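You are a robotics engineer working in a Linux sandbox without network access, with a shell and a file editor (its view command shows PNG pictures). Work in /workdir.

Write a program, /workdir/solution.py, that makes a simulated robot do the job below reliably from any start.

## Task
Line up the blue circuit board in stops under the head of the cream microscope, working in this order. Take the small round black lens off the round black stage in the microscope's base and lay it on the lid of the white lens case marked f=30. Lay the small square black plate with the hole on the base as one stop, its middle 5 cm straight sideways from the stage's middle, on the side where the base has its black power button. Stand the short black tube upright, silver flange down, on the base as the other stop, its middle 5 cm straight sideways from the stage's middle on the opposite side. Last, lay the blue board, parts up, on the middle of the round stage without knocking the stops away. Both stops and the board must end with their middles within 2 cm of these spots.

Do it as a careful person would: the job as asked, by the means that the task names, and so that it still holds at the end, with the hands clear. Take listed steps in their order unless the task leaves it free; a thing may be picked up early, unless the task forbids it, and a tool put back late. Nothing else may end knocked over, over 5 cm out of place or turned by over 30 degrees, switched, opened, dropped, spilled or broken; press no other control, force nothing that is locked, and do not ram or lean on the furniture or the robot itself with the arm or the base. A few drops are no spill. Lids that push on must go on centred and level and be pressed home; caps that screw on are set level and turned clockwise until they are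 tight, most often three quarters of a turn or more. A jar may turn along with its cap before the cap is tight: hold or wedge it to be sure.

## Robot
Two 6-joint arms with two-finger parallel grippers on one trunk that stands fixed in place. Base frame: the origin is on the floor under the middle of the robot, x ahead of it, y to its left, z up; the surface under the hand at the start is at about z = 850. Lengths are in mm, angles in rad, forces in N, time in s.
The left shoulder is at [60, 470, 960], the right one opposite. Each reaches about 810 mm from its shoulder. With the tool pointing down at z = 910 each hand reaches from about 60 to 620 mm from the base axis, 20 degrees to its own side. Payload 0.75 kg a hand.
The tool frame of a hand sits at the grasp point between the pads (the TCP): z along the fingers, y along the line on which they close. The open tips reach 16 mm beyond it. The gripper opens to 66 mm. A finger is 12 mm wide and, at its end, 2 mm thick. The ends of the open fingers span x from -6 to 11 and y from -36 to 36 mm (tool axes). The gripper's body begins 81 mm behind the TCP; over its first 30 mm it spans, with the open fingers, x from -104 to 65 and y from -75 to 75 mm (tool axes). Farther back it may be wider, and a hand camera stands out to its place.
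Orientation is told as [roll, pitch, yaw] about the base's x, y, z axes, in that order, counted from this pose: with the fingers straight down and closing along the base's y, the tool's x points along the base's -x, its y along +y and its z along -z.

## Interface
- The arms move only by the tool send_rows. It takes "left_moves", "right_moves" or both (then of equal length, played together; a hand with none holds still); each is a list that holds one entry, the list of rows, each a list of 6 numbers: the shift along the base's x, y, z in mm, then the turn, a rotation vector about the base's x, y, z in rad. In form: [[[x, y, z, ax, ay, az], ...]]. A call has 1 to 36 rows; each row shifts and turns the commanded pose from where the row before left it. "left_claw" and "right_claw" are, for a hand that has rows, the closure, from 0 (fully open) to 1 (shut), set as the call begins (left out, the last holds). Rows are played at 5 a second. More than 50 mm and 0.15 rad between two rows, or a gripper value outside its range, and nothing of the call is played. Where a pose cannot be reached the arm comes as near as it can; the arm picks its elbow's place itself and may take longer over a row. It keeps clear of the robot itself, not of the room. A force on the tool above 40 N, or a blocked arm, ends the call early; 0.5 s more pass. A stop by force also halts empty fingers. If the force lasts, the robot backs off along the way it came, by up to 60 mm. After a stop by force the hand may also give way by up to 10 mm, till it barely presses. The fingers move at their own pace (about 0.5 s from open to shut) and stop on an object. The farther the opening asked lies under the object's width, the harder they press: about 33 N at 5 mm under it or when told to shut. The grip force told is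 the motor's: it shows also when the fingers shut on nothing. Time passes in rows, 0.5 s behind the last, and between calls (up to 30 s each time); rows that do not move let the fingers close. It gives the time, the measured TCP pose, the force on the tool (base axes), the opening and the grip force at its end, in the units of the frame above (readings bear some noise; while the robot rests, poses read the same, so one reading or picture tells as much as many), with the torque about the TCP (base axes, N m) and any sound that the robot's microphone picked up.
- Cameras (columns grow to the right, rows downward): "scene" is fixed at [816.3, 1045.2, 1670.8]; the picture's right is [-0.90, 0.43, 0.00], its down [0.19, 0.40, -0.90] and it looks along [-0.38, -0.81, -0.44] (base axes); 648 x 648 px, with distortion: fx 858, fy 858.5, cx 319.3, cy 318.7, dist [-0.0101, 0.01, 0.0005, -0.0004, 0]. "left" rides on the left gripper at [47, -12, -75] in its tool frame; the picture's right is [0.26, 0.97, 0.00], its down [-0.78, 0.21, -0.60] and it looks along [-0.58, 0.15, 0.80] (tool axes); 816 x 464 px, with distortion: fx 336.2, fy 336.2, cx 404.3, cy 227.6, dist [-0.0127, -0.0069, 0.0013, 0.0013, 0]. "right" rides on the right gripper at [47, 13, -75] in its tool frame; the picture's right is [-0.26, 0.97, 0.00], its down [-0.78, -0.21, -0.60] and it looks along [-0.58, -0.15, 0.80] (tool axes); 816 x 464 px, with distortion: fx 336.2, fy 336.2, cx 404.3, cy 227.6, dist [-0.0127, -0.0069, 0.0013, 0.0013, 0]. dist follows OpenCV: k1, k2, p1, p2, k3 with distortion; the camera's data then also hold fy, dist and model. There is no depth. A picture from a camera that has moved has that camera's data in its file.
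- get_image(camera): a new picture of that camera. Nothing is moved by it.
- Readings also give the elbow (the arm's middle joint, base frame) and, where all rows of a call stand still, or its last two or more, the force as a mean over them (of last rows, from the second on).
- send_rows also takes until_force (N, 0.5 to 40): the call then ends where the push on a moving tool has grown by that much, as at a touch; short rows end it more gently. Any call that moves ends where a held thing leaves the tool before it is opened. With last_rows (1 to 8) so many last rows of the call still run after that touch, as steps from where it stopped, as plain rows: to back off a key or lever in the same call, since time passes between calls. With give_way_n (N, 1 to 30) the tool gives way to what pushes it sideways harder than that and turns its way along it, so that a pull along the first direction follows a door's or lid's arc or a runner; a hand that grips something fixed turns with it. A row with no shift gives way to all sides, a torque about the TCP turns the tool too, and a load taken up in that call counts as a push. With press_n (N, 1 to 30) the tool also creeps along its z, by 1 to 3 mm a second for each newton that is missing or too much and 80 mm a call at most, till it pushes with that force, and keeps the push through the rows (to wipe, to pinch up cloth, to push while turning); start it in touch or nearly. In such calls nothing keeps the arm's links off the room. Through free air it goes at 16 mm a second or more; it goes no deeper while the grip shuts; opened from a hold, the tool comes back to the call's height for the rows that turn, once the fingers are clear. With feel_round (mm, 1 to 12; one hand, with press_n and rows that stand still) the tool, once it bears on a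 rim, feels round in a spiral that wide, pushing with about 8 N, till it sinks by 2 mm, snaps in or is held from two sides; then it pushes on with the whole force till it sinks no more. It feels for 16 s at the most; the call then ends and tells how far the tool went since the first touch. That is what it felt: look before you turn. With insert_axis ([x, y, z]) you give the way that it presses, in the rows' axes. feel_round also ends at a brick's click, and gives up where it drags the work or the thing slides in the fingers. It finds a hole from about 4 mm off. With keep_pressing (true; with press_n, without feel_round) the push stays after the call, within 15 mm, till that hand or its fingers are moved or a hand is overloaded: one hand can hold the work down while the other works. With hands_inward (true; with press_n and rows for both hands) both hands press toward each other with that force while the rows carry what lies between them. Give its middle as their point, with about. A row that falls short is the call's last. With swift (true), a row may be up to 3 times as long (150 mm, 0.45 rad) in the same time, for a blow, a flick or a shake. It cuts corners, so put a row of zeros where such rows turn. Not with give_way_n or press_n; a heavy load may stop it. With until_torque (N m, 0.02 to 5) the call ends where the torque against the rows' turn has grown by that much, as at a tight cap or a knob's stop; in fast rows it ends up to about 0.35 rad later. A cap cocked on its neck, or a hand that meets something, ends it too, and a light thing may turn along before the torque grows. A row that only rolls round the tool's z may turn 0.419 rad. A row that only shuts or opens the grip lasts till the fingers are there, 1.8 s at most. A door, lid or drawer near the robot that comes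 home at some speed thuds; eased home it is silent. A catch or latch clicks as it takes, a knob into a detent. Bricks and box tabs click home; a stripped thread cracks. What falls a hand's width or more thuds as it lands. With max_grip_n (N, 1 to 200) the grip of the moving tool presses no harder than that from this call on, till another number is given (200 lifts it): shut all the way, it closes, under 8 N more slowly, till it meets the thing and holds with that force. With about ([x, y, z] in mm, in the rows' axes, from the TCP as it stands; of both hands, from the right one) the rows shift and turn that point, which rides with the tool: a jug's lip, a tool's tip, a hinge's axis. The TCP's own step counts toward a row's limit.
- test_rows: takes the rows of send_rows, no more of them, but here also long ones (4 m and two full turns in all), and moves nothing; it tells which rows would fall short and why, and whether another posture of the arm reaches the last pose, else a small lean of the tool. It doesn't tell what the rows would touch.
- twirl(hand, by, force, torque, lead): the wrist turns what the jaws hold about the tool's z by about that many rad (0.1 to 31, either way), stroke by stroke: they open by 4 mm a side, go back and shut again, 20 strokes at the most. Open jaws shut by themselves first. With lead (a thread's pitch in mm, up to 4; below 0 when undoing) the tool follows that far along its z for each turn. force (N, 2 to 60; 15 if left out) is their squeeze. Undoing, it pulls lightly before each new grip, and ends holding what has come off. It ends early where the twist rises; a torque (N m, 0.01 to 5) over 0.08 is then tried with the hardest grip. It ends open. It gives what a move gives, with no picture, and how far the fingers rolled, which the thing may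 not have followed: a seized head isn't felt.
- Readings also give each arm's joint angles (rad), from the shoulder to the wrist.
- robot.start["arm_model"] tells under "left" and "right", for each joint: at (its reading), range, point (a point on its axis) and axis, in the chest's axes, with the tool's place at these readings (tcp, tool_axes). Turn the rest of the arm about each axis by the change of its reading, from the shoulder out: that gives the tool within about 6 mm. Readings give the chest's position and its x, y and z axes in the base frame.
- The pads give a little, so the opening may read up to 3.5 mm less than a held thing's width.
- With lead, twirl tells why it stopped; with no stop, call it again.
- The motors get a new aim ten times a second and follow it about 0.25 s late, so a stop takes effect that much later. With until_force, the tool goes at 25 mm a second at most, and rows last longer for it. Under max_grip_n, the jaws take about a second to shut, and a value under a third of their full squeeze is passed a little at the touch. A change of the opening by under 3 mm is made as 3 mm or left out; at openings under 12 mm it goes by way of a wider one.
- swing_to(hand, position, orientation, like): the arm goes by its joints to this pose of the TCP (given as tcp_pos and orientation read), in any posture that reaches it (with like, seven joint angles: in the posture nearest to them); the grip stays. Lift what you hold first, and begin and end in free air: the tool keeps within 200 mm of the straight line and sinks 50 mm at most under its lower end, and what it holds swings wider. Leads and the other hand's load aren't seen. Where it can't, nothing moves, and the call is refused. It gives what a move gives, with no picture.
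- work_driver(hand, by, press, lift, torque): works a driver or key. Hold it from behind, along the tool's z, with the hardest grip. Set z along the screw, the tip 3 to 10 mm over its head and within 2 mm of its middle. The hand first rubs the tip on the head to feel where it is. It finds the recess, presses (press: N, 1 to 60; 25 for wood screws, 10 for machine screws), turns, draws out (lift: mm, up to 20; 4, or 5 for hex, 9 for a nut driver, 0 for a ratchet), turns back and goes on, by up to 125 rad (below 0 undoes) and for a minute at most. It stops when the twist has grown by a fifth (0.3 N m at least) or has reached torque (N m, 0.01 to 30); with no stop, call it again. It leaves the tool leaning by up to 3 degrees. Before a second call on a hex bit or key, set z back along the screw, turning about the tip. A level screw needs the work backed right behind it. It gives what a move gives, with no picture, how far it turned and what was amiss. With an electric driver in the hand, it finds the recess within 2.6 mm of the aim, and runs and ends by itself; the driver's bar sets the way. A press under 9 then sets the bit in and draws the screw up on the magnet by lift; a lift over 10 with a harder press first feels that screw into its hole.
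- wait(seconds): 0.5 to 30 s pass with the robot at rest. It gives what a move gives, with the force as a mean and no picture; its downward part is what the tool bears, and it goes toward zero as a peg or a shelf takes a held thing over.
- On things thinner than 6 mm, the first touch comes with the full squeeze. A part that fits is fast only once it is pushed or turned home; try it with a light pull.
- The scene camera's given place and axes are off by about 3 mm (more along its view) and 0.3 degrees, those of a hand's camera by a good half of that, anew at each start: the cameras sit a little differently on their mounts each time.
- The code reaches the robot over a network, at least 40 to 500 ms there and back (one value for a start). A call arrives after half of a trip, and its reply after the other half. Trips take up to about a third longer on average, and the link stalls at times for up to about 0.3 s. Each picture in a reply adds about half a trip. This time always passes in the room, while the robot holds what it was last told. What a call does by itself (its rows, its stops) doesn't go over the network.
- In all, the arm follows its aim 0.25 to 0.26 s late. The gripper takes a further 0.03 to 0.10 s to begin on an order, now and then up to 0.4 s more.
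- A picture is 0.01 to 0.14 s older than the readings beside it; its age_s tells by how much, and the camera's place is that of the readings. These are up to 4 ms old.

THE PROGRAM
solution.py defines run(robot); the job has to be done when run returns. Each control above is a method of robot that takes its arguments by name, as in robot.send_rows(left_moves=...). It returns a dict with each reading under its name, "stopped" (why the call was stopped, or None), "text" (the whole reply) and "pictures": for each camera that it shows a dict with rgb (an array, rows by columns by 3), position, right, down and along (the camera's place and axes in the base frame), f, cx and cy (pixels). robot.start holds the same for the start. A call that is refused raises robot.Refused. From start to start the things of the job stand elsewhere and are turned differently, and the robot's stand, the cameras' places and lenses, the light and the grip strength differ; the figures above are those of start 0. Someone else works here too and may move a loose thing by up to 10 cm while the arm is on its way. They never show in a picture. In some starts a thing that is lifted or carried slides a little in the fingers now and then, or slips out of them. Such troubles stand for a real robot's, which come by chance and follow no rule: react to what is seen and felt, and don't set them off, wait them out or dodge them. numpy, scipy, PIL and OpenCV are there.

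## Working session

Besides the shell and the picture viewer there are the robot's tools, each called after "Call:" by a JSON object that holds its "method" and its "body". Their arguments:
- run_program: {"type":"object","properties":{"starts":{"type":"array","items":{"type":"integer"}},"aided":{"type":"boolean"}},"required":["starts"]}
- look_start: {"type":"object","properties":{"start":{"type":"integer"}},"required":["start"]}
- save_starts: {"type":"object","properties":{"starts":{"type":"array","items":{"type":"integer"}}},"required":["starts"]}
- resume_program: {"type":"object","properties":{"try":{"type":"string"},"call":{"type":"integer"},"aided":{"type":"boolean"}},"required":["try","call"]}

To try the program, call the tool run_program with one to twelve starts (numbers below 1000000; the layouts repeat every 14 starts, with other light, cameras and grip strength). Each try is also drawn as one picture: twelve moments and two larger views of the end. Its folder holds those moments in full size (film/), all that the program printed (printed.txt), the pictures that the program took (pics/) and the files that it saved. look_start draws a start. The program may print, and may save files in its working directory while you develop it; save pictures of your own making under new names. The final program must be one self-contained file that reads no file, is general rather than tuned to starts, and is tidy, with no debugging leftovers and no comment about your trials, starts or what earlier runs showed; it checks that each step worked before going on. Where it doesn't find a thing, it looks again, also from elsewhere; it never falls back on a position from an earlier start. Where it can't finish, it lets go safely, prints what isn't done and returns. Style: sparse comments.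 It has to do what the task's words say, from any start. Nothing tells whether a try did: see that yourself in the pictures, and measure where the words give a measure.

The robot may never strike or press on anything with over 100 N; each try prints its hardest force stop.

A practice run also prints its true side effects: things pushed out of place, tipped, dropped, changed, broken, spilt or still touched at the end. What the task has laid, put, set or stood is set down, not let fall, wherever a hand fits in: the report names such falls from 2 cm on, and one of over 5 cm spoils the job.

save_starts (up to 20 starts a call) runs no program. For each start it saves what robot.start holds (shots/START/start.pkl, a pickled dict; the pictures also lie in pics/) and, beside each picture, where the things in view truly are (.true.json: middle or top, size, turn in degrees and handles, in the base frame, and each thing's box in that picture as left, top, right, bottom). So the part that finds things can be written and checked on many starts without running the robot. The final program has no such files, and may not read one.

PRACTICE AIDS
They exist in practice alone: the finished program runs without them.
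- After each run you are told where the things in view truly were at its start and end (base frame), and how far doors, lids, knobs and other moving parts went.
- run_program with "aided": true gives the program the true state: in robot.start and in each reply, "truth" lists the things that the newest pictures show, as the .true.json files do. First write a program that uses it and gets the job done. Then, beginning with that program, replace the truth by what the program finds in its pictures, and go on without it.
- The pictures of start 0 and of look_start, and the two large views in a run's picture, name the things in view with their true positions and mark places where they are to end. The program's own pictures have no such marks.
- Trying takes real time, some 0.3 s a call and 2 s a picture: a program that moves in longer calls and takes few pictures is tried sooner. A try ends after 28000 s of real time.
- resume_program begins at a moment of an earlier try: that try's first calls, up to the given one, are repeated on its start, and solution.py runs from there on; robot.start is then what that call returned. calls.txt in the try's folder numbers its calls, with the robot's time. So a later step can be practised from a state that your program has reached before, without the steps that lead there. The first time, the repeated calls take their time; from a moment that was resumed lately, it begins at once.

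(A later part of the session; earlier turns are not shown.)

```bash
cd /workdir && cat src/d_view.py src/e_fit.py src/f_find.py
```

```text
# ---------------------------------------------------------------- pictures

def sample(image, uv, outside=cv2.BORDER_REPLICATE):
    uv = np.asarray(uv, np.float32)
    flat = cv2.remap(image, uv.reshape(-1, uv.shape[-2], 2), None, cv2.INTER_LINEAR, borderMode=outside)
    return flat.reshape(uv.shape[:-1] + image.shape[2:])


class View:
    """A picture with its camera, and a mask of the pixels that nothing known hides."""

    def __init__(self, picture):
        self.rgb = np.asarray(picture["rgb"], np.float32)
        self.shade = np.log(self.rgb.mean(2) + 8)
        red, _, blue = np.moveaxis(np.log(cv2.GaussianBlur(self.rgb, (0, 0), 0.8) + 8), 2, 0)
        self.unlike = {"black": self.shade / 0.7, "blue": (red - blue) / 0.35, "white": (1.4 * red - 2 * blue) / 0.35}
        self.place = np.array(picture["position"], float) - STAGE_HEIGHT * UP
        self.axes = squared_up(np.array([picture[k] for k in ("right", "down", "along")], float).T)
        self.focus = np.array([picture["f"], picture.get("fy", picture["f"])], float)
        self.centre = np.array([picture["cx"], picture["cy"]], float)
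        self.distortion = np.array(picture.get("dist", np.zeros(5)), float)
        self.free = np.ones(self.shade.shape, np.float32)

    def pixels(self, local):
        z = np.maximum(local[..., 2], 1e-3)
        x, y = local[..., 0] / z, local[..., 1] / z
        k1, k2, p1, p2, k3 = self.distortion
        r = np.minimum(x * x + y * y, 2.5)
        g = 1 + r * (k1 + r * (k2 + r * k3))
        a, b = np.clip(x, -1.6, 1.6), np.clip(y, -1.6, 1.6)
        u = x * g + 2 * p1 * a * b + p2 * (r + 2 * a * a)
        v = y * g + p1 * (r + 2 * b * b) + 2 * p2 * a * b
        return np.clip(np.stack([u, v], -1) * self.focus + self.centre, -2e4, 2e4)

    def project(self, points):
        return self.pixels((points - self.place) @ self.axes)

    def hide(self, mask, local, margin):
        """Clears from the mask the convex body with these corners (camera axes)."""
        front, behind = local[local[:, 2] > 8], local[local[:, 2] <= 8]
        if len(front):
            cut = (front[:, None, 2:] - 8) / (front[:, None, 2:] - behind[:, 2:])
            crossings = (front[:, None] + cut * (behind - front[:, None])).reshape(-1, 3)
            hull = cv2.convexHull(self.pixels(np.vstack([front, crossings])).round().astype(np.int32))
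            cv2.fillConvexPoly(mask, hull, 0)
            cv2.polylines(mask, [hull], True, 0, 2 * margin + 1)

    def hide_fingers(self, mount, width):
        place, axes = mount
        for finger in finger_points(width):
            self.hide(self.free, (finger - place) @ axes, 5)
        for s in (1, -1):
            carriage = lattice((-24, 21), s * (width / 2 + np.array([5, 32])), (-46, -70))
            self.hide(self.free, (carriage - place) @ axes, 5)

    def clear_of(self, bodies):
        mask = self.free.copy()
        for points in bodies:
            self.hide(mask, (points - self.place) @ self.axes, 2)
        return mask

    def shows(self, uv, mask=None):
        return sample(self.free if mask is None else mask, uv, cv2.BORDER_CONSTANT) > 0.9

    def plan(self, xs, ys, z):
        """The pixels of a level plane's points."""
        X, Y = np.meshgrid(xs, ys, indexing="ij")
        return self.project(np.stack([X, Y, np.full(X.shape, z)], -1))


def peaks(image, size, least):
    i, j = np.nonzero((image == cv2.dilate(image, np.ones((size, size), np.uint8))) & (image > least))
    order = np.argsort(-image[i, j])
    return i[order], j[order]


def spot_stage(view, xs, ys):
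    """Places with a dark disc of the stage's size on a light ground, as (score, place), the best first."""
    step, pad = xs[1] - xs[0], int(75 / (xs[1] - xs[0]))
    uv = view.plan(*(a[0] + step * np.arange(-pad, len(a) + pad) for a in (xs, ys)), 0.0)
    flat, seen = cv2.GaussianBlur(sample(view.shade, uv), (0, 0), 0.8), view.shows(uv)
    light, dark = np.where(seen, flat, 0), np.where(seen, flat, 9)

    def at(image, radius, angle):
        i, j = (pad + radius / step * heading(angle)[:2]).round().astype(int)
        return image[i:i + len(xs), j:j + len(ys)]

    score = np.zeros((len(xs), len(ys)), np.float32)
    for a in np.arange(32) * np.pi / 16:
        near, far = at(light, 50, a), at(light, 72, a)
        rim, inner = at(dark, 38, a), at(dark, 27, a)
        contrast = np.minimum(near, far) - np.maximum(rim, inner) - np.abs(near - far) - 0.5 * np.abs(rim - inner)
        score += np.clip(contrast / 0.6, 0, 1) / 32
    return [(score[i, j], np.array([xs[i], ys[j], 0.0])) for i, j in zip(*peaks(score, 21, 0.2))]


def find_edges(view, image, uv, normals, reach, blur=1.0):
    """Where the image rises most steeply along each normal, and by how much."""
    steps = np.arange(-reach - 3 * blur, reach + 3 * blur + 0.1, 0.25)
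    profile = sample(image, uv[:, None] + steps[:, None] * normals[:, None])
    slope = gaussian_filter1d(profile, 4 * blur, axis=1, order=1) * 10 * blur
    best = np.argmax(slope * (np.abs(steps) <= reach) * (1 - 0.3 * (steps / reach) ** 2), 1)
    return uv + steps[best, None] * normals, slope[np.arange(len(uv)), best]


def fit_fingers(view, side, width):
    """The camera's place in tool axes, from the edges of the open fingers; None if they do not stand out."""
    place, axes = camera_mount(side)
    outline = np.array([[16.79, 18.76, -25], [9.06, -0.29, 15.58], [-0.44, -0.89, 13.89], [-14.52, 3.02, -25]])
    at = np.r_[np.linspace(0.1, 0.95, 14), 1.3, 1.5, 1.7, np.linspace(2.08, 2.9, 14)]
    one, ahead = (np.stack([np.interp(t, range(4), c) for c in (outline + [0, width / 2, 0]).T], 1) for t in (at, at + 0.01))
    points, ahead = (np.vstack([a, a * [1, -1, 1]]) for a in (one, ahead))
    image, shift = view.rgb.mean(2) ** 0.7, np.zeros(3)

    def pixels(shift, points=points):
        return view.pixels((points - place - shift) @ axes)

    for reach in (22, 10, 5, 3):
        along = pixels(shift, ahead) - pixels(shift)
        normals = along[:, ::-1] * [-1, 1] / norm(along)[:, None] * np.repeat([1, -1], len(at))[:, None]
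        edges, rise = find_edges(view, image, pixels(shift), normals, reach)
        fit = least_squares(lambda s: np.r_[(rise > 3) * np.sum((pixels(s) - edges) * normals, 1), s / 5],
                            shift, loss="cauchy", f_scale=0.7)
        shift = fit.x
    agree = ((rise > 3) & (np.abs(fit.fun[:-3]) < 1.2)).reshape(2, -1)
    return place + shift if min(agree[:, :14].mean(1).min(), agree[:, 17:].mean(1).min()) > 0.4 else None


def find_holes(view):
    """The table's holes, where the view as it stands would place them."""
    height = view.place[2] - TABLE
    middle, half = view.place + view.axes[:, 2] * height, np.clip(1.3 * height, 160, 300)
    xs, ys = (np.arange(c - half, c + half) for c in middle[:2])
    uv = view.plan(xs, ys, TABLE)
    flat = sample(view.shade, uv)
    core = cv2.GaussianBlur(flat, (0, 0), 1.5)
    rim = np.min([np.roll(core, (7 * heading(a)[:2]).round().astype(int), (0, 1)) for a in np.arange(10) * np.pi / 5], 0)
    seen = cv2.erode(view.shows(uv).astype(np.uint8), np.ones((9, 9), np.uint8), borderValue=0)
    blob = cv2.GaussianBlur(flat, (0, 0), 4) - core
    i, j = peaks(blob, 9, 0)
    keep = (rim[i, j] - core[i, j] > 0.1) & (seen[i, j] > 0)
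    i, j = i[keep], j[keep]

    def vertex(before, after):
        return (after - before) / (2 * (2 * blob[i, j] - before - after) + 1e-9)

    return np.c_[xs[i] + vertex(blob[i - 1, j], blob[i + 1, j]), ys[j] + vertex(blob[i, j - 1], blob[i, j + 1])]


def number_holes(holes):
    """The largest patch of neighbouring holes: their indices, and their rows and columns."""
    tree = cKDTree(holes)
    steps = np.array([(1, 0), (0, 1), (-1, 0), (0, -1)])
    gaps, near = tree.query(holes[:, None] + HOLE_PITCH * steps)
    best, used = {}, set()
    for seed in np.argsort(gaps.sum(1))[:40]:
        if seed in used or np.sort(gaps[seed])[2] > 8:
            continue
        sides = [k if gaps[seed, k] < gaps[seed, k + 2] else k + 2 for k in (0, 1)]
        basis = {seed: np.array([(holes[near[seed, k]] - holes[seed]) * steps[k].sum() for k in sides])}
        number, queue = {seed: np.zeros(2)}, [seed]
        for a in queue:
            miss, found = tree.query(holes[a] + steps @ basis[a])
            for k, b in enumerate(found):
                if miss[k] < 3.5 and b not in number:
                    number[b], basis[b] = number[a] + steps[k], basis[a].copy()
                    basis[b][k % 2] = (basis[a][k % 2] + (holes[b] - holes[a]) * steps[k].sum()) / 2
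                    queue.append(b)
        used |= set(number)
        best = max(best, number, key=len)
    return np.array(list(best), int), np.array(list(best.values()))


@dataclass
class GridFit:
    """A camera's axes and height, its place counted from some hole, and the covariance of the six."""
    axes: np.ndarray
    place: np.ndarray
    spread: np.ndarray


def fit_grid(view):
    """Turns and shifts the camera until the table's holes lie on a square grid."""
    holes = find_holes(view)
    if len(holes) < 12:
        return None
    which, number = number_holes(holes)
    if len(which) < 10 or np.ptp(number, axis=0).min() < 2:
        return None
    rays = (np.c_[holes, np.full(len(holes), TABLE)] - view.place) @ view.axes
    axes, place = view.axes, view.place - np.r_[np.mean(holes[which] - HOLE_PITCH * number, 0), 0]

    def landed(change):
        d, o = rays @ (rotation(change[3:]) @ axes).T, place + change[:3]
        return o[:2] + d[:, :2] * (TABLE - o[2]) / np.minimum(d[:, 2:], -1e-3)

    for n in range(12):
        at = landed(np.zeros(6))
        if n >= 5:
            which = np.nonzero(norm(wrap(at, HOLE_PITCH)) < 3)[0]
            number = np.round(at[which] / HOLE_PITCH)
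            if len(which) < 10:
                return None
        miss = at[which] - HOLE_PITCH * number
        weight = np.repeat(1 / np.sqrt(1 + norm(miss) ** 2 / (16 if n < 3 else 1.5)), 2)
        J = np.stack([(landed(1e-4 * e) - at)[which].ravel() / 1e-4 * weight for e in np.eye(6)], 1)
        change = np.linalg.lstsq(J, -miss.ravel() * weight, rcond=None)[0]
        axes, place = rotation(change[3:]) @ axes, place + change[:3]
    rms = np.sqrt(np.mean(miss ** 2))
    if rms > 1.0 or norm(rotvec(axes @ view.axes.T)) > 0.2 or abs(place[2] - view.place[2]) > 35:
        return None
    return GridFit(axes, place, np.linalg.pinv(J.T @ J) * (2 * max(rms, 0.4)) ** 2)


def hull_of(view, points):
    """The corners of a convex body's outline, in space and in the picture."""
    uv = view.project(points).astype(np.float32)
    order = cv2.convexHull(uv, returnPoints=False)[:, 0]
    return points[order], uv[order]


def depth_inside(uv, hull):
    sides = np.roll(hull, -1, 0) - hull
    inward = sides[:, ::-1] * [-1, 1] / np.maximum(norm(sides), 1e-6)[:, None]
    return np.sum((uv[:, None] - hull) * inward, -1).min(1)


def trace(view, corners, hull):
    """Points 3 mm apart along an outline, with their pixels and the outward normals there."""
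    closed, sides = np.vstack([corners, corners[:1]]), np.roll(hull, -1, 0) - hull
    run = np.r_[0, np.cumsum(norm(sides))]
    spacing = 3 * view.focus[0] / norm(corners.mean(0) - view.place)
    at = np.arange(spacing / 2, max(run[-1], spacing), spacing)
    side = np.minimum(np.searchsorted(run, at) - 1, len(sides) - 1)
    points = np.stack([np.interp(at, run, c) for c in closed.T], 1)
    return points, view.project(points), sides[side, ::-1] * [1, -1] / np.maximum(norm(sides[side]), 1e-6)[:, None]


def outline(view, thing):
    """Where the thing's own colour ends as the view sees it: points in space, pixels and normals."""
    kind = thing.kind
    hulls = [hull_of(view, thing.world(solid.points)) for solid in kind.solids[:kind.coloured]]
    rims = [hull_of(view, thing.world(post(kind.hole, z, z).points)) for z in (0, kind.height) if kind.hole]
    parts = []
    for shapes, sign in ((hulls, 1), (rims, -1)):
        for shape in shapes:
            points, uv, normals = trace(view, *shape)
            keep = np.ones(len(uv), bool)
            for other in shapes:
                if other is not shape:
                    keep &= sign * depth_inside(uv, other[1]) < (-0.5 if sign > 0 else 0.5)
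            parts.append((points[keep], uv[keep], sign * normals[keep]))
    return [np.concatenate(a) for a in zip(*parts)]


def edge_support(view, image, mask, uv, normals, span):
    """How well each outline point parts the thing's colour from its ground (-0.5 to 1), and whether it shows."""
    outer, inner = uv + span * normals, uv - span * normals
    seen = view.shows(outer, mask) & view.shows(inner, mask)
    return np.clip(sample(image, outer) - sample(image, inner), -0.5, 1) * seen, seen


def blobs(view, image, mask, kind, middle, reach):
    """Places near the middle where a patch of the kind's size has its colour, the most marked first."""
    size = np.sqrt(np.prod(kind.solids[0].half[:2]))
    xs, ys = (np.arange(c - reach - 2 * size, c + reach + 2 * size, 3.0) for c in middle[:2])
    uv = view.plan(xs, ys, middle[2] + kind.solids[0].middle[2])
    flat, seen = sample(image, uv), view.shows(uv, mask).astype(np.float32)
    (inner, share), (outer, all_share) = ((cv2.GaussianBlur(flat * seen, (0, 0), s), cv2.GaussianBlur(seen, (0, 0), s))
                                          for s in (size / 5, size / 2))
    contrast = np.where(share > 0.4, outer / (all_share + 1e-6) - inner / (share + 1e-6), 0)
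    places = np.array([(xs[i], ys[j], middle[2]) for i, j in zip(*peaks(contrast, 7, 0.12))]).reshape(-1, 3)
    return places[(norm(places - middle) < reach + 8) & (BENCH.gap(places) < 25)]


def match(view, image, mask, kind, near, pitch):
    """The place and heading at which the outline has the most support, by trying those round a guess."""
    scale = view.focus[0] / norm(near - view.place)
    shifts = lattice(*[np.arange(-15, 16, 3.0)] * 2, [0])
    moved = view.project(near + shifts + kind.solids[0].middle) - view.project(near + kind.solids[0].middle)
    best = -np.inf, None
    for yaw in np.arange(0, max(kind.period, 0.1), np.pi / 12):
        _, uv, normals = outline(view, Thing(kind, near, yaw, pitch))
        support, seen = edge_support(view, image, mask, uv + moved[:, None], normals, max(3 * scale, 2))
        total = (support - 0.4 * seen).sum(1)
        if total.max() > best[0]:
            best = total.max(), Thing(kind, near + shifts[total.argmax()], yaw, pitch)
    return best[1]


def refine(view, image, mask, thing):
    scale = view.focus[0] / norm(thing.place - view.place)
    for reach in (5, 3, 2):
        points, uv, normals = outline(view, thing)
        edges, rise = find_edges(view, image, uv, normals, max(reach * scale, 1.5))
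        weight = np.clip(rise, 0, 1) * edge_support(view, image, mask, uv, normals, 2)[1]
        lever = points - thing.place

        def misfit(change):
            moved = view.project(thing.place + [change[0], change[1], 0] + lever @ about(2, change[2]).T)
            return np.r_[weight * np.sum((moved - edges) * normals, 1) / scale, change / [20, 20, 0.5]]

        dx, dy, turn = least_squares(misfit, np.zeros(3), loss="cauchy", f_scale=0.7).x
        thing = replace(thing, place=thing.place + [dx, dy, 0], yaw=thing.yaw + turn * bool(thing.kind.period))
    return thing


def likeness(view, image, mask, thing):
    """From 0 to 1: how surely the picture shows the thing there."""
    scale = view.focus[0] / norm(thing.place - view.place)
    _, uv, normals = outline(view, thing)
    support, seen = edge_support(view, image, mask, uv, normals, max(1.5 * scale, 1.8))
    if seen.mean() < 0.4:
        return 0.0
    spread = np.linalg.eigvalsh(normals[seen].T @ normals[seen] / len(normals))[0]
    return support[seen].mean() * min(1, 0.6 + 0.5 * seen.mean()) * min(1, spread / 0.15)


def locate(view, kind, middle, reach, hidden_by, pitch=0.0):
    """The best match (likeness, thing) for a kind that stands level with the middle and within reach of it."""
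    image, mask = view.unlike[kind.colour], view.clear_of(hidden_by)
    guesses = list(blobs(view, image, mask, kind, middle, reach)[:3 if reach < 150 else 6])
    if reach < 150:
        guesses = [middle] + [guess for guess in guesses if norm(guess - middle) > 9]
    found = [refine(view, image, mask, match(view, image, mask, kind, guess, pitch)) for guess in guesses]
    return max([(likeness(view, image, mask, thing), thing) for thing in found if norm(thing.place - middle) < reach],
               key=lambda pair: pair[0], default=(0.0, None))
```

```bash
cd /workdir && cat src/g_cal.py src/h_arm.py
```

```text
# ---------------------------------------------------------------- knowing and moving an arm

class Calibration:
    """The errors of an arm's readings, fitted to what its camera has seen of the holes and the stage."""

    SPREAD = np.r_[[0.05] * 6, 0, 0.002, 0.003, 0.02, 0.02, 0, [0.003] * 3, 20, 20, 2]

    def __init__(self, side, stage):
        self.side, self.mounts, self.records = side, [], []
        self.nominal_shoulder = SHOULDER[side] - stage - STAGE_HEIGHT * UP
        self.errors = np.zeros(len(self.SPREAD))

    @property
    def mount(self):
        place, axes = camera_mount(self.side)
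        return np.median(self.mounts, 0) if self.mounts else place, axes

    @property
    def shoulder(self):
        return self.nominal_shoulder + self.errors[15:]

    def correction(self, q):
        return self.errors[:6] + self.errors[6:12] * weight_torques(q)

    def camera(self, reading):
        return self.cameras(reading, weight_torques(reading), self.errors)

    def cameras(self, readings, torques, errors):
        p, R, _, _ = forward(self.nominal_shoulder + errors[15:], readings + errors[:6] + errors[6:12] * torques)
        place, axes = self.mount
        return p + R @ place, R @ axes @ rotation(errors[12:15])

    def learn(self, reading, grid, stage_ray):
        """Fits anew. The newest picture counts most; the holes' places count once the rest tells which is which."""
        self.records.append((reading, grid, stage_ray))
        readings, grids, rays = zip(*self.records)
        readings, torques = np.array(readings), weight_torques(np.array(readings))
        slack = 0.25 + 0.35 * np.minimum(np.arange(len(readings))[::-1], 5)
        g, s = ([i for i, a in enumerate(seen) if a is not None] for seen in (grids, rays))
        grid_place = np.reshape([grids[i].place for i in g], (-1, 3))
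        grid_axes = np.reshape([grids[i].axes for i in g], (-1, 3, 3))
        stage_rays = np.reshape([rays[i] for i in s], (-1, 3, 1))

        def whitening(doubt):
            return np.reshape([np.linalg.inv(np.linalg.cholesky(
                grids[i].spread + np.diag(np.square(slack[i] * np.r_[doubt, doubt, 1, [0.004] * 3]))))
                for i in g], (-1, 6, 6))

        def misfit(x, white):
            place, axes = self.cameras(readings, torques, x[:-2] * self.SPREAD)
            shift, turn = place[g] - grid_place - np.r_[x[-2:], 0], axes[g] @ back(grid_axes)
            turn = (turn - back(turn))[:, [2, 0, 1], [1, 2, 0]] / 2
            miss = np.c_[wrap(shift[:, :2], HOLE_PITCH), shift[:, 2], turn]
            d = (axes[s] @ stage_rays)[..., 0]
            off_stage = (place[s] - d * place[s, 2:] / d[:, 2:])[:, :2] / (slack[s, None] + 0.3)
            return np.r_[(white @ miss[..., None]).ravel(), off_stage.ravel(), x[:-2], x[-2:] / 1e3]

        x = np.r_[self.errors / np.maximum(self.SPREAD, 1e-9), 0, 0]
        x = least_squares(misfit, x, args=(whitening(1e4),), loss="soft_l1", f_scale=3).x
        if g:
            shift = self.cameras(readings, torques, x[:-2] * self.SPREAD)[0][g] - grid_place
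            x[-2:] = np.angle(np.exp(2j * np.pi * shift[:, :2] / HOLE_PITCH).sum(0)) * HOLE_PITCH / (2 * np.pi)
            x = least_squares(misfit, x, args=(whitening(1),), loss="soft_l1", f_scale=3).x
        self.errors = x[:-2] * self.SPREAD


class Slack:
    """Learns how far each joint comes to rest from its command: sag, friction, an offset of the rows, and the rest."""

    LOAD_FRICTION = np.radians([0, 0.08, 0.06, 0, 0, 0])
    WANDER = np.radians([0.2, 0.25, 0.3, 0.35, 0.3, 0.35])

    def __init__(self):
        self.state = np.r_[np.radians([0, 0.12, 0.08, 1.5, 1.5, 0, 0.16, 0.47, 0.25, 0.1, 0.22, 0.2]), np.zeros(12)]
        self.doubt = np.diag(np.square(np.r_[np.radians([0, 0.05, 0.1, 1.5, 1.5, 0, 0.04, 0.12, 0.15, 0.06, 0.08, 0.06]),
                                             np.zeros(6), self.WANDER]))
        self.lose_offset()

    def lose_offset(self):
        self.state[12:18] = self.doubt[12:18] = self.doubt[:, 12:18] = 0
        self.doubt[12:18, 12:18] = np.diag(np.square([6, 6, 6, 0.02, 0.02, 0.02]))

    def model(self, q, way):
        p, R, _, _ = forward(np.zeros(3), q + 1e-5 * np.eye(7, 6, -1))
        J = np.c_[p[1:] - p[0], rotvec(R[1:] @ R[0].T)].T / 1e-5
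        torques = weight_torques(q)
        H = np.c_[np.diag(torques), -np.diag(way), np.linalg.pinv(J), np.eye(6)]
        return H, H @ self.state - way * self.LOAD_FRICTION * np.abs(torques)

    def expect(self, q, way):
        return self.model(q, way)[1]

    def travel(self, change):
        kept = np.r_[np.ones(18), np.exp(-np.abs(change) / 0.25 - 0.02)]
        self.state = self.state * kept
        self.doubt = self.doubt * np.outer(kept, kept) + np.diag((1 - kept ** 2) * np.r_[np.zeros(18), self.WANDER ** 2])

    def learn(self, q, way, off):
        H, expected = self.model(q, way)
        gain = self.doubt @ H.T @ np.linalg.inv(H @ self.doubt @ H.T + np.radians(0.04) ** 2 * np.eye(6))
        self.state = self.state + gain @ (off - expected)
        self.doubt = self.doubt - gain @ H @ self.doubt


def joint_line(a, b):
    return np.linspace(a, b, int(np.abs(b - a).max() / 0.03) + 2)


def paced(path, pace):
    """The path in steps of about pace mm, eased at both ends."""
    p, R, _, _ = forward(np.zeros(3), path)
    effort = np.max([norm(np.diff(p, axis=0)), 260 * norm(rotvec(R[1:] @ back(R[:-1]))),
                     260 * np.abs(np.diff(path, axis=0)).max(1)], 0)
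    run = np.r_[0, np.cumsum(effort + 1e-6)]
    count = np.arange(int(run[-1] / pace) + 3)
    steps = np.minimum(1, (1 + np.minimum(count, count[::-1])) / 2.5)
    at = np.r_[0, np.cumsum(steps)] / steps.sum() * run[-1]
    return np.stack([np.interp(at, run, joint) for joint in path.T], 1)


class Arm:
    """Moves along paths of true joint angles."""

    def __init__(self, robot, side, stage):
        self.robot, self.side = robot, side
        self.calibration, self.slack = Calibration(side, stage), Slack()
        self.way = np.ones(6)
        self.read(robot.start)
        self.command = self.reading - self.slack.expect(self.reading, np.zeros(6))
        self.optics = self.view(robot.start["pictures"][side])

    def read(self, reply):
        R = Rotation.from_euler("xyz", reply[self.side + "_orientation"]).as_matrix() @ np.diag([-1, 1, -1])
        self.reading = inverse(SHOULDER[self.side], np.array(reply[self.side + "_tcp_pos"]), R)
        self.width = reply[self.side + "_grip_width"]

    @property
    def shoulder(self):
        return self.calibration.shoulder

    @property
    def joints(self):
        return self.reading + self.calibration.correction(self.reading)

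    def room(self, q):
        return np.minimum(joint_room(q), joint_room(q - self.calibration.errors[:6]) + 0.02)

    def miss(self, q):
        return forward(self.shoulder, self.joints)[0] - forward(self.shoulder, q)[0]

    def play(self, rows, **options):
        for first in range(0, len(rows), 36):
            reply = self.robot.send_rows(**{self.side + "_moves": [rows[first:first + 36]]}, **options)
            self.read(reply)
            if reply["stopped"]:
                self.slack.lose_offset()
                self.command = self.reading - self.slack.expect(self.reading, np.zeros(6))
                raise Trouble(f"the {self.side} arm was stopped: {reply['stopped']}")

    def follow(self, path, pace, touching=False):
        """Leads each joint by its sag, and by its friction in the way that it is about to turn."""
        path = paced(np.vstack([joint_line(self.joints, path[0]), path[1:]]), pace)
        aims = path - self.calibration.correction(path)
        ways, farthest = [], self.reading
        for aim in aims:
            self.way = np.where((aim - farthest) * self.way < -0.001, -self.way, self.way)
            farthest = np.where((aim - farthest) * self.way > 0, aim, farthest)
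            ways.append(self.way)
        self.slack.travel(np.abs(np.diff(aims, axis=0)).sum(0))
        commands = [aim - self.slack.expect(aim, way) for aim, way in zip(aims, ways[1:] + ways[-1:])]
        p, R, _, _ = forward(np.zeros(3), np.array([self.command] + commands))
        rows = []
        for row in np.c_[np.diff(p, axis=0), rotvec(R[1:] @ back(R[:-1]))]:
            parts = 1 + int(max(norm(row[:3]) / 48, norm(row[3:]) / 0.145))
            rows += [(row / parts).tolist()] * parts
        self.command = commands[-1]
        self.play(rows + [[0.0] * 6])
        if not touching:
            self.slack.learn(self.reading, self.way, self.reading - self.command)

    def settle(self, q, tolerance):
        for _ in range(4):
            if not tolerance < norm(self.miss(q)) < 15:
                break
            self.follow(q[None], 4)
        if norm(self.miss(q)) > tolerance + 4:
            raise Trouble(f"the {self.side} hand did not get to its place")

    def grip(self, width):
        self.play([[0.0] * 6] * 4, **{self.side + "_claw": 1 - width / OPEN})

    def view(self, picture):
        view = View(picture)
        if self.width > OPEN - 1 and len(self.calibration.mounts) < 5:
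            place = fit_fingers(view, self.side, self.width)
            if place is not None:
                self.calibration.mounts.append(place)
        view.hide_fingers(self.calibration.mount, self.width)
        view.place, view.axes = self.calibration.camera(self.reading)
        return view

    def look(self, in_the_way):
        """Takes a picture and corrects the arm's readings by it."""
        view = self.view(self.robot.get_image(camera=self.side)["pictures"][self.side])
        grid, stage_ray = fit_grid(view), None
        if grid is not None and norm(np.sqrt(np.diag(grid.spread)[3:])) < 0.01:
            view.axes, view.place[2] = grid.axes, grid.place[2]
        if grid is not None or self.calibration.records:
            sure, stage = locate(view, STAGE, np.zeros(3), 30 if self.anchored else 70, in_the_way)
            if sure > 0.62:
                stage_ray = (stage.place - view.place) @ view.axes
        if grid is not None or stage_ray is not None:
            self.calibration.learn(self.reading, grid, stage_ray)
        view.place, view.axes = self.calibration.camera(self.reading)
        return view

    @property
    def anchored(self):
        return sum(grid is not None and ray is not None for _, grid, ray in self.calibration.records) >= 2
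```

```bash
cd /workdir && cat src/i_plan.py
```

```text
# ---------------------------------------------------------------- planning

PAD = np.array([4.0, 0.0, 10.0])
TILTS = np.radians([30, 35, 40, 43, 46, 49, 52])
TURNS = np.radians(np.arange(0, 360, 5))
HOVERS = [(20, 55), (0, 50), (45, 45), (70, 35), (60, 20)]
RISE = 11.0
CARRY_HEIGHT = 22.0


def holding_pose(thing, azimuth, tilt):
    """The hand's pose (x, y, z, azimuth, tilt) with the thing between the pads."""
    azimuth, tilt = np.broadcast_arrays(azimuth, tilt)
    R = attitude(azimuth, tilt)
    p = thing.world([thing.kind.grip_x, 0, 0]) - R @ PAD
    p[..., 2] = thing.place[2] + thing.kind.tip_gap - (R[..., 2, :] @ TIPS.T).min(-1)
    return np.concatenate([p, azimuth[..., None], tilt[..., None]], -1)


def shifted(pose, up, behind=0.0, way=None):
    """The pose moved up, and back against its azimuth or against the given way."""
    pose = np.array(pose)
    pose[..., :3] += up * UP - behind * heading(pose[..., 3] if way is None else way)
    return pose


def joints_at(arm, pose):
    return inverse(arm.shoulder, pose[..., :3], attitude(pose[..., 3], pose[..., 4]))


def route(arm, *poses):
    """Joint angles along straight lines through the poses; the azimuth turns along with the arm."""
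    def bearing(pose):
        return np.arctan2(pose[..., 1] - arm.shoulder[1], pose[..., 0] - arm.shoulder[0])

    poses = np.array(poses)
    poses[:, 3] = wrap(poses[:, 3] - bearing(poses))
    line = np.vstack([np.linspace(a, b, int(max(norm(b[:3] - a[:3]) / 8, np.abs(b - a)[3:].max() / 0.05)) + 2)
                      for a, b in zip(poses, poses[1:])])
    line[:, 3] += bearing(line)
    return joints_at(arm, line)


class Space:
    """What an arm has to keep clear of. The fingers and their load may come down on the supports."""

    def __init__(self, arm, obstacles, supports=()):
        self.arm, self.obstacles, self.supports = arm, list(obstacles), list(supports)

    def gaps(self, q, width, load=np.zeros((0, 3))):
        p, R, wrist, elbow = forward(self.arm.shoulder, q)
        balls = np.vstack([np.c_[load, np.zeros(len(load))], hand_balls(self.arm.side, width)])
        along = np.linspace(0.15, 1, 7)[:, None]
        points = np.concatenate([p[:, None] + balls[:, :3] @ back(R), wrist[:, None] + along * (elbow - wrist)[:, None]], 1)
        radii = np.r_[balls[:, 3], np.full(7, 42.0)]
        gaps = gap_to(self.obstacles, points)
        if self.supports:
            points[:, :len(load) + FINGER_BALLS, 2] += 14
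            gaps = np.minimum(gaps, gap_to(self.supports, points))
        return (gaps - radii).min(1)

    def merits(self, q, width, load=np.zeros((0, 3))):
        """For each posture: from 0, barely possible, to 12, roomy; below 0 if impossible."""
        flat = q.reshape(-1, 6)
        merit = np.minimum((self.arm.room(flat) - 0.05) * 70, 12)
        fine = merit > 0
        if fine.any():
            merit[fine] = np.minimum(merit[fine], self.gaps(flat[fine], width, load) - 2)
        return merit.reshape(q.shape[:-1])

    def merit(self, path, width, load=np.zeros((0, 3))):
        return self.merits(path, width, load).min() if np.abs(np.diff(path, axis=0)).max() < 0.4 else -1.0

    def station(self, thing):
        """Merit of each tilt and azimuth (from the thing's heading) for a grip on it, signed as the wrist is rolled."""
        pose = holding_pose(thing, thing.yaw + TURNS, TILTS[:, None])
        q = joints_at(self.arm, pose)
        merit = self.merits(q, thing.kind.opening)
        fine = merit > 0
        hovers = [self.merits(joints_at(self.arm, shifted(pose[fine], up, behind)), OPEN) for behind, up in HOVERS]
        merit[fine] = np.minimum(merit[fine], np.max(hovers, 0))
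        return np.where(merit > 0, merit * np.sign(q[..., 5]), 0)

    def way_in(self, pose, kind):
        """The merit of the best way for the empty hand to the pose, and the pose that it hovers at before."""
        options = []
        for n, (behind, up) in enumerate(HOVERS):
            hover = shifted(pose, up, behind)
            path = route(self.arm, hover, shifted(pose, RISE), pose)
            merit = min(self.merit(path, kind.opening), self.merits(path[:1], OPEN)[0])
            options.append((merit, hover, merit - 0.3 * n + 0.1 * min(self.gaps(path[:1], OPEN)[0], 25) if merit > 0 else -9))
        return max(options, key=lambda option: option[2])[:2]

    def gates(self, pose, level):
        """Poses at carrying height from which a thing may go down to the pose, or to which it may come up."""
        up = max(CARRY_HEIGHT - level, CARRY_HEIGHT)
        if level < -1:
            return [shifted(pose, up), shifted(pose, up, 50), shifted(pose, up, 50, 0.0)]
        return [shifted(pose, up, 70, way) for way in (0.0, pose[3], wrap(pose[3]) / 2, 0.6, -0.6)]

    def way_out(self, pose, level, width, load):
        """The merit of the best way for a held thing between the pose and carrying height, and its gate."""
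        options = [(self.merit(route(self.arm, pose, shifted(pose, RISE), gate), width, load), gate)
                   for gate in self.gates(pose, level)]
        best = max(merit for merit, _ in options)
        return next(option for option in options if option[0] >= min(best, max(best - 1, 0.1)))

    def way_across(self, a, b, width, load):
        """The merit of the best way for a held thing between two gates, and its path."""
        middle = (a + b) / 2
        middle[3] = a[3] + wrap(b[3] - a[3]) / 2
        best = -np.inf, None
        for via in ([], [shifted(middle, 0, 70, 0.0)], [shifted(middle, 40, 40, 0.0)]):
            path = route(self.arm, a, *via, b)
            best = max(best, (self.merit(path, width, load) - len(via), path), key=lambda option: option[0])
            if best[0] > 10:
                break
        return best

    def is_free(self, path, margin, ends):
        """Whether the empty hand keeps the margin along the path, or near its ends about what it has there."""
        if self.arm.room(path).min() < min(0.04, self.arm.room(np.array([q for q, _ in ends])).min() - 0.01):
            return False
        p = forward(self.arm.shoulder, path)[0]
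        needed = [gap - 4 + 0.2 * norm(p - forward(self.arm.shoulder, q)[0]) for q, gap in ends]
        return np.all(self.gaps(path, OPEN) >= np.minimum(np.min(needed, 0), margin))

    def transit(self, goal, margin, rng):
        """A path for the empty hand: straight in its joints, or by way of some postures in the open."""
        start = self.arm.joints
        ends = list(zip([start, goal], self.gaps(np.array([start, goal]), OPEN)))
        nodes = [start, goal]
        for q in (start, goal):
            p, R, _, _ = forward(self.arm.shoulder, q)
            nodes += list(inverse(self.arm.shoulder, p + [(0, 0, 70), (-70, 0, 30), (-90, 0, 90)], R))
            nodes.append(np.r_[q[0], PARKED[1:3], q[3:]])
            nodes.append(np.r_[q[0], PARKED[1:5], q[5]])
        share = rng.uniform(0, 1, (24, 1))
        nodes += list(start * share + goal * (1 - share) + rng.normal([0, -0.35, 0, 0, 0, 0], [0.3, 0.3, 0.3, 0.4, 0.4, 0.2], (24, 6)))
        nodes = np.array(nodes)
        nodes = nodes[(self.arm.room(nodes) > 0.1) | (np.arange(len(nodes)) < 2)]
        lengths, checked = norm((nodes[:, None] - nodes) * [2, 2, 1.5, 0.7, 0.7, 0.5]) + 0.2, set()
        while True:
            before = dijkstra(lengths, indices=0, return_predecessors=True)[1]
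            if before[1] < 0:
                raise Trouble(f"no free way for the {self.arm.side} arm")
            chain = [1]
            while chain[0]:
                chain.insert(0, before[chain[0]])
            for i, j in zip(chain, chain[1:]):
                if (i, j) not in checked and not self.is_free(joint_line(nodes[i], nodes[j]), margin, ends):
                    lengths[i, j] = lengths[j, i] = 0
                    break
                checked.add((i, j))
            else:
                return np.vstack([joint_line(nodes[i], nodes[j]) for i, j in zip(chain, chain[1:])])

    def vantage(self, points, weights, margin, rng):
        """The worth and the joint angles of a good posture for looking at the weighted points."""
        arm, n = self.arm, 700
        place, axes = arm.calibration.mount
        R = attitude(rng.uniform(-np.pi, np.pi, n), rng.uniform(0.15, 0.9, n))
        rays = (R @ axes @ np.c_[rng.uniform(-0.6, 0.6, n), rng.uniform(-0.55, 0.3, n), np.ones(n)][..., None])[..., 0]
        targets = points[rng.choice(len(points), n, p=weights / weights.sum())]
        cameras = targets + rays / rays[:, 2:] * rng.uniform(170, 300, (n, 1))
        q = inverse(arm.shoulder, cameras - R @ place, R)
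        fine = np.nonzero(arm.room(q) > 0.2)[0]
        if len(fine):
            fine = fine[self.gaps(q[fine], OPEN) > margin + 5][:120]
        if not len(fine):
            return -np.inf, None
        seen = in_sight(arm.optics, cameras[fine], R[fine] @ axes, points)
        worth = seen @ weights / weights.sum() - 0.03 * np.abs(q[fine] - arm.joints).max(1)
        return worth.max(), q[fine[worth.argmax()]]


def in_sight(optics, places, axes, points):
    """Which points each camera would show well: near, from above, and clear of the fingers and the microscope."""
    offsets = points - places[:, None]
    clear = cv2.erode(optics.free, np.ones((45, 45), np.uint8), borderValue=0)
    seen = optics.shows(optics.pixels(offsets @ axes), clear)
    seen &= (norm(offsets) < 430) & (norm(offsets[..., :2]) < -1.25 * offsets[..., 2])
    for z, solids in ((-2, [BASE]), (125, UPPER_WORKS[:1]), (165, UPPER_WORKS[1:4]), (220, UPPER_WORKS[1:4])):
        share = (z - points[:, 2]) / -offsets[..., 2]
        seen &= (share < 0) | (share > 1) | (gap_to(solids, points - share[..., None] * offsets) > 12)
    return seen


def grip_costs(kind):
    """How awkward each azimuth is, counted from the thing's heading."""
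    if kind is PLATE:
        return np.where(np.abs(wrap(TURNS, np.pi / 2)) < 0.01, 0, np.inf)
    if kind is TUBE:
        return np.interp(np.degrees(np.abs(wrap(TURNS))), [30, 50, 51, 159, 160, 175], [0, 5, 1e6, 1e6, 5, 1])
    return np.zeros(len(TURNS))


def heading_costs(kind):
    """How unfit each heading is for a thing at its goal, counted from the goal's."""
    off = np.degrees(np.abs(wrap(TURNS, kind.period or 1e-6)))
    if kind is PLATE:
        return 0.25 * off
    if kind is TUBE:
        return np.interp(off, [90, 150], [0, 5])
    if kind is BOARD:
        return np.where(off < 16, 0.5 * off, np.inf)
    return off


@dataclass
class Plan:
    arm: Arm
    thing: Thing
    goal: Thing
    tilt: float
    grip_turn: float
    merit: float = -1.0

    def pose(self, thing):
        return holding_pose(thing, thing.yaw + self.grip_turn, self.tilt)

    @property
    def load(self):
        pose = self.pose(self.thing)
        return (self.thing.points()[::2] - pose[:3]) @ attitude(*pose[3:])


def worths(kind, pick, place, turn_costs):
    """The worth of each tilt, azimuth of picking and azimuth of placing; the wrist cannot roll over in between."""
    steps = np.arange(len(TURNS))
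    a, b = np.abs(pick[:, :, None]), np.abs(place[:, None])
    worth = np.minimum(a, b) + 0.2 * (a + b) - grip_costs(kind)[:, None] - turn_costs[steps - steps[:, None]]
    return np.where(pick[:, :, None] * place[:, None] > 0, worth, -np.inf)


def rate(space, plan):
    """The least merit on the whole way of a plan."""
    kind, load = plan.thing.kind, plan.load
    merits, gates = [], []
    for thing in (plan.thing, plan.goal):
        merit, gate = space.way_out(plan.pose(thing), thing.place[2], kind.grip_width, load)
        merits += [merit, space.way_in(plan.pose(thing), kind)[0]]
        gates.append(gate)
    return min(*merits, space.way_across(*gates, kind.grip_width, load)[0])


def direct_plan(space, thing, goal, turn_costs):
    """The worth and the plan of the best way to take the thing to the goal with one grip."""
    pick, place = space.station(thing), space.station(goal)
    worth = worths(thing.kind, pick, place, turn_costs) - 0.3 * np.abs(wrap(goal.yaw + TURNS - thing.yaw - TURNS[:, None]))
    best = -100, None
    for _ in range(10):
        t, i, j = np.unravel_index(worth.argmax(), worth.shape)
        if worth[t, i, j] < best[0] + 0.5:
            break
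        plan = Plan(space.arm, thing, replace(goal, yaw=goal.yaw + TURNS[j] - TURNS[i]), TILTS[t], TURNS[i])
        plan.merit = rate(space, plan)
        real = worth[t, i, j] - max(min(abs(pick[t, i]), abs(place[t, j])) - plan.merit, 0)
        if plan.merit > 0 and real > best[0]:
            best = real, plan
        near = [np.abs(wrap(TURNS - TURNS[k])) < 0.1 for k in (i, j)]
        worth[t, near[0][:, None] & near[1]] = -np.inf
    return best


def relay_plan(spaces, thing, goal, spots):
    """The worth and the plan of the best way to a spot from which the thing can be taken on to its goal."""
    kind, best = thing.kind, (-100, None)
    firsts = [space for space in spaces if space.station(thing).any()]
    seconds = [(space, place) for space in spaces if (place := space.station(goal)).any()]
    for spot in spots if firsts and seconds else ():
        stop, onward = Thing(kind, spot), np.full(len(TURNS), -np.inf)
        for space, place in seconds:
            pick = space.station(stop)
            onward = np.maximum(onward, [worths(kind, np.roll(pick, -k, 1), place, heading_costs(kind)).max()
                                         for k in range(len(TURNS))])
        onward = np.min([np.roll(onward, k) for k in (-1, 0, 1)], 0)
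        for space in firsts:
            best = max(best, direct_plan(space, thing, stop, np.maximum(12 - onward, 0)), key=lambda pair: pair[0])
        if best[0] > 8:
            break
    return best
```

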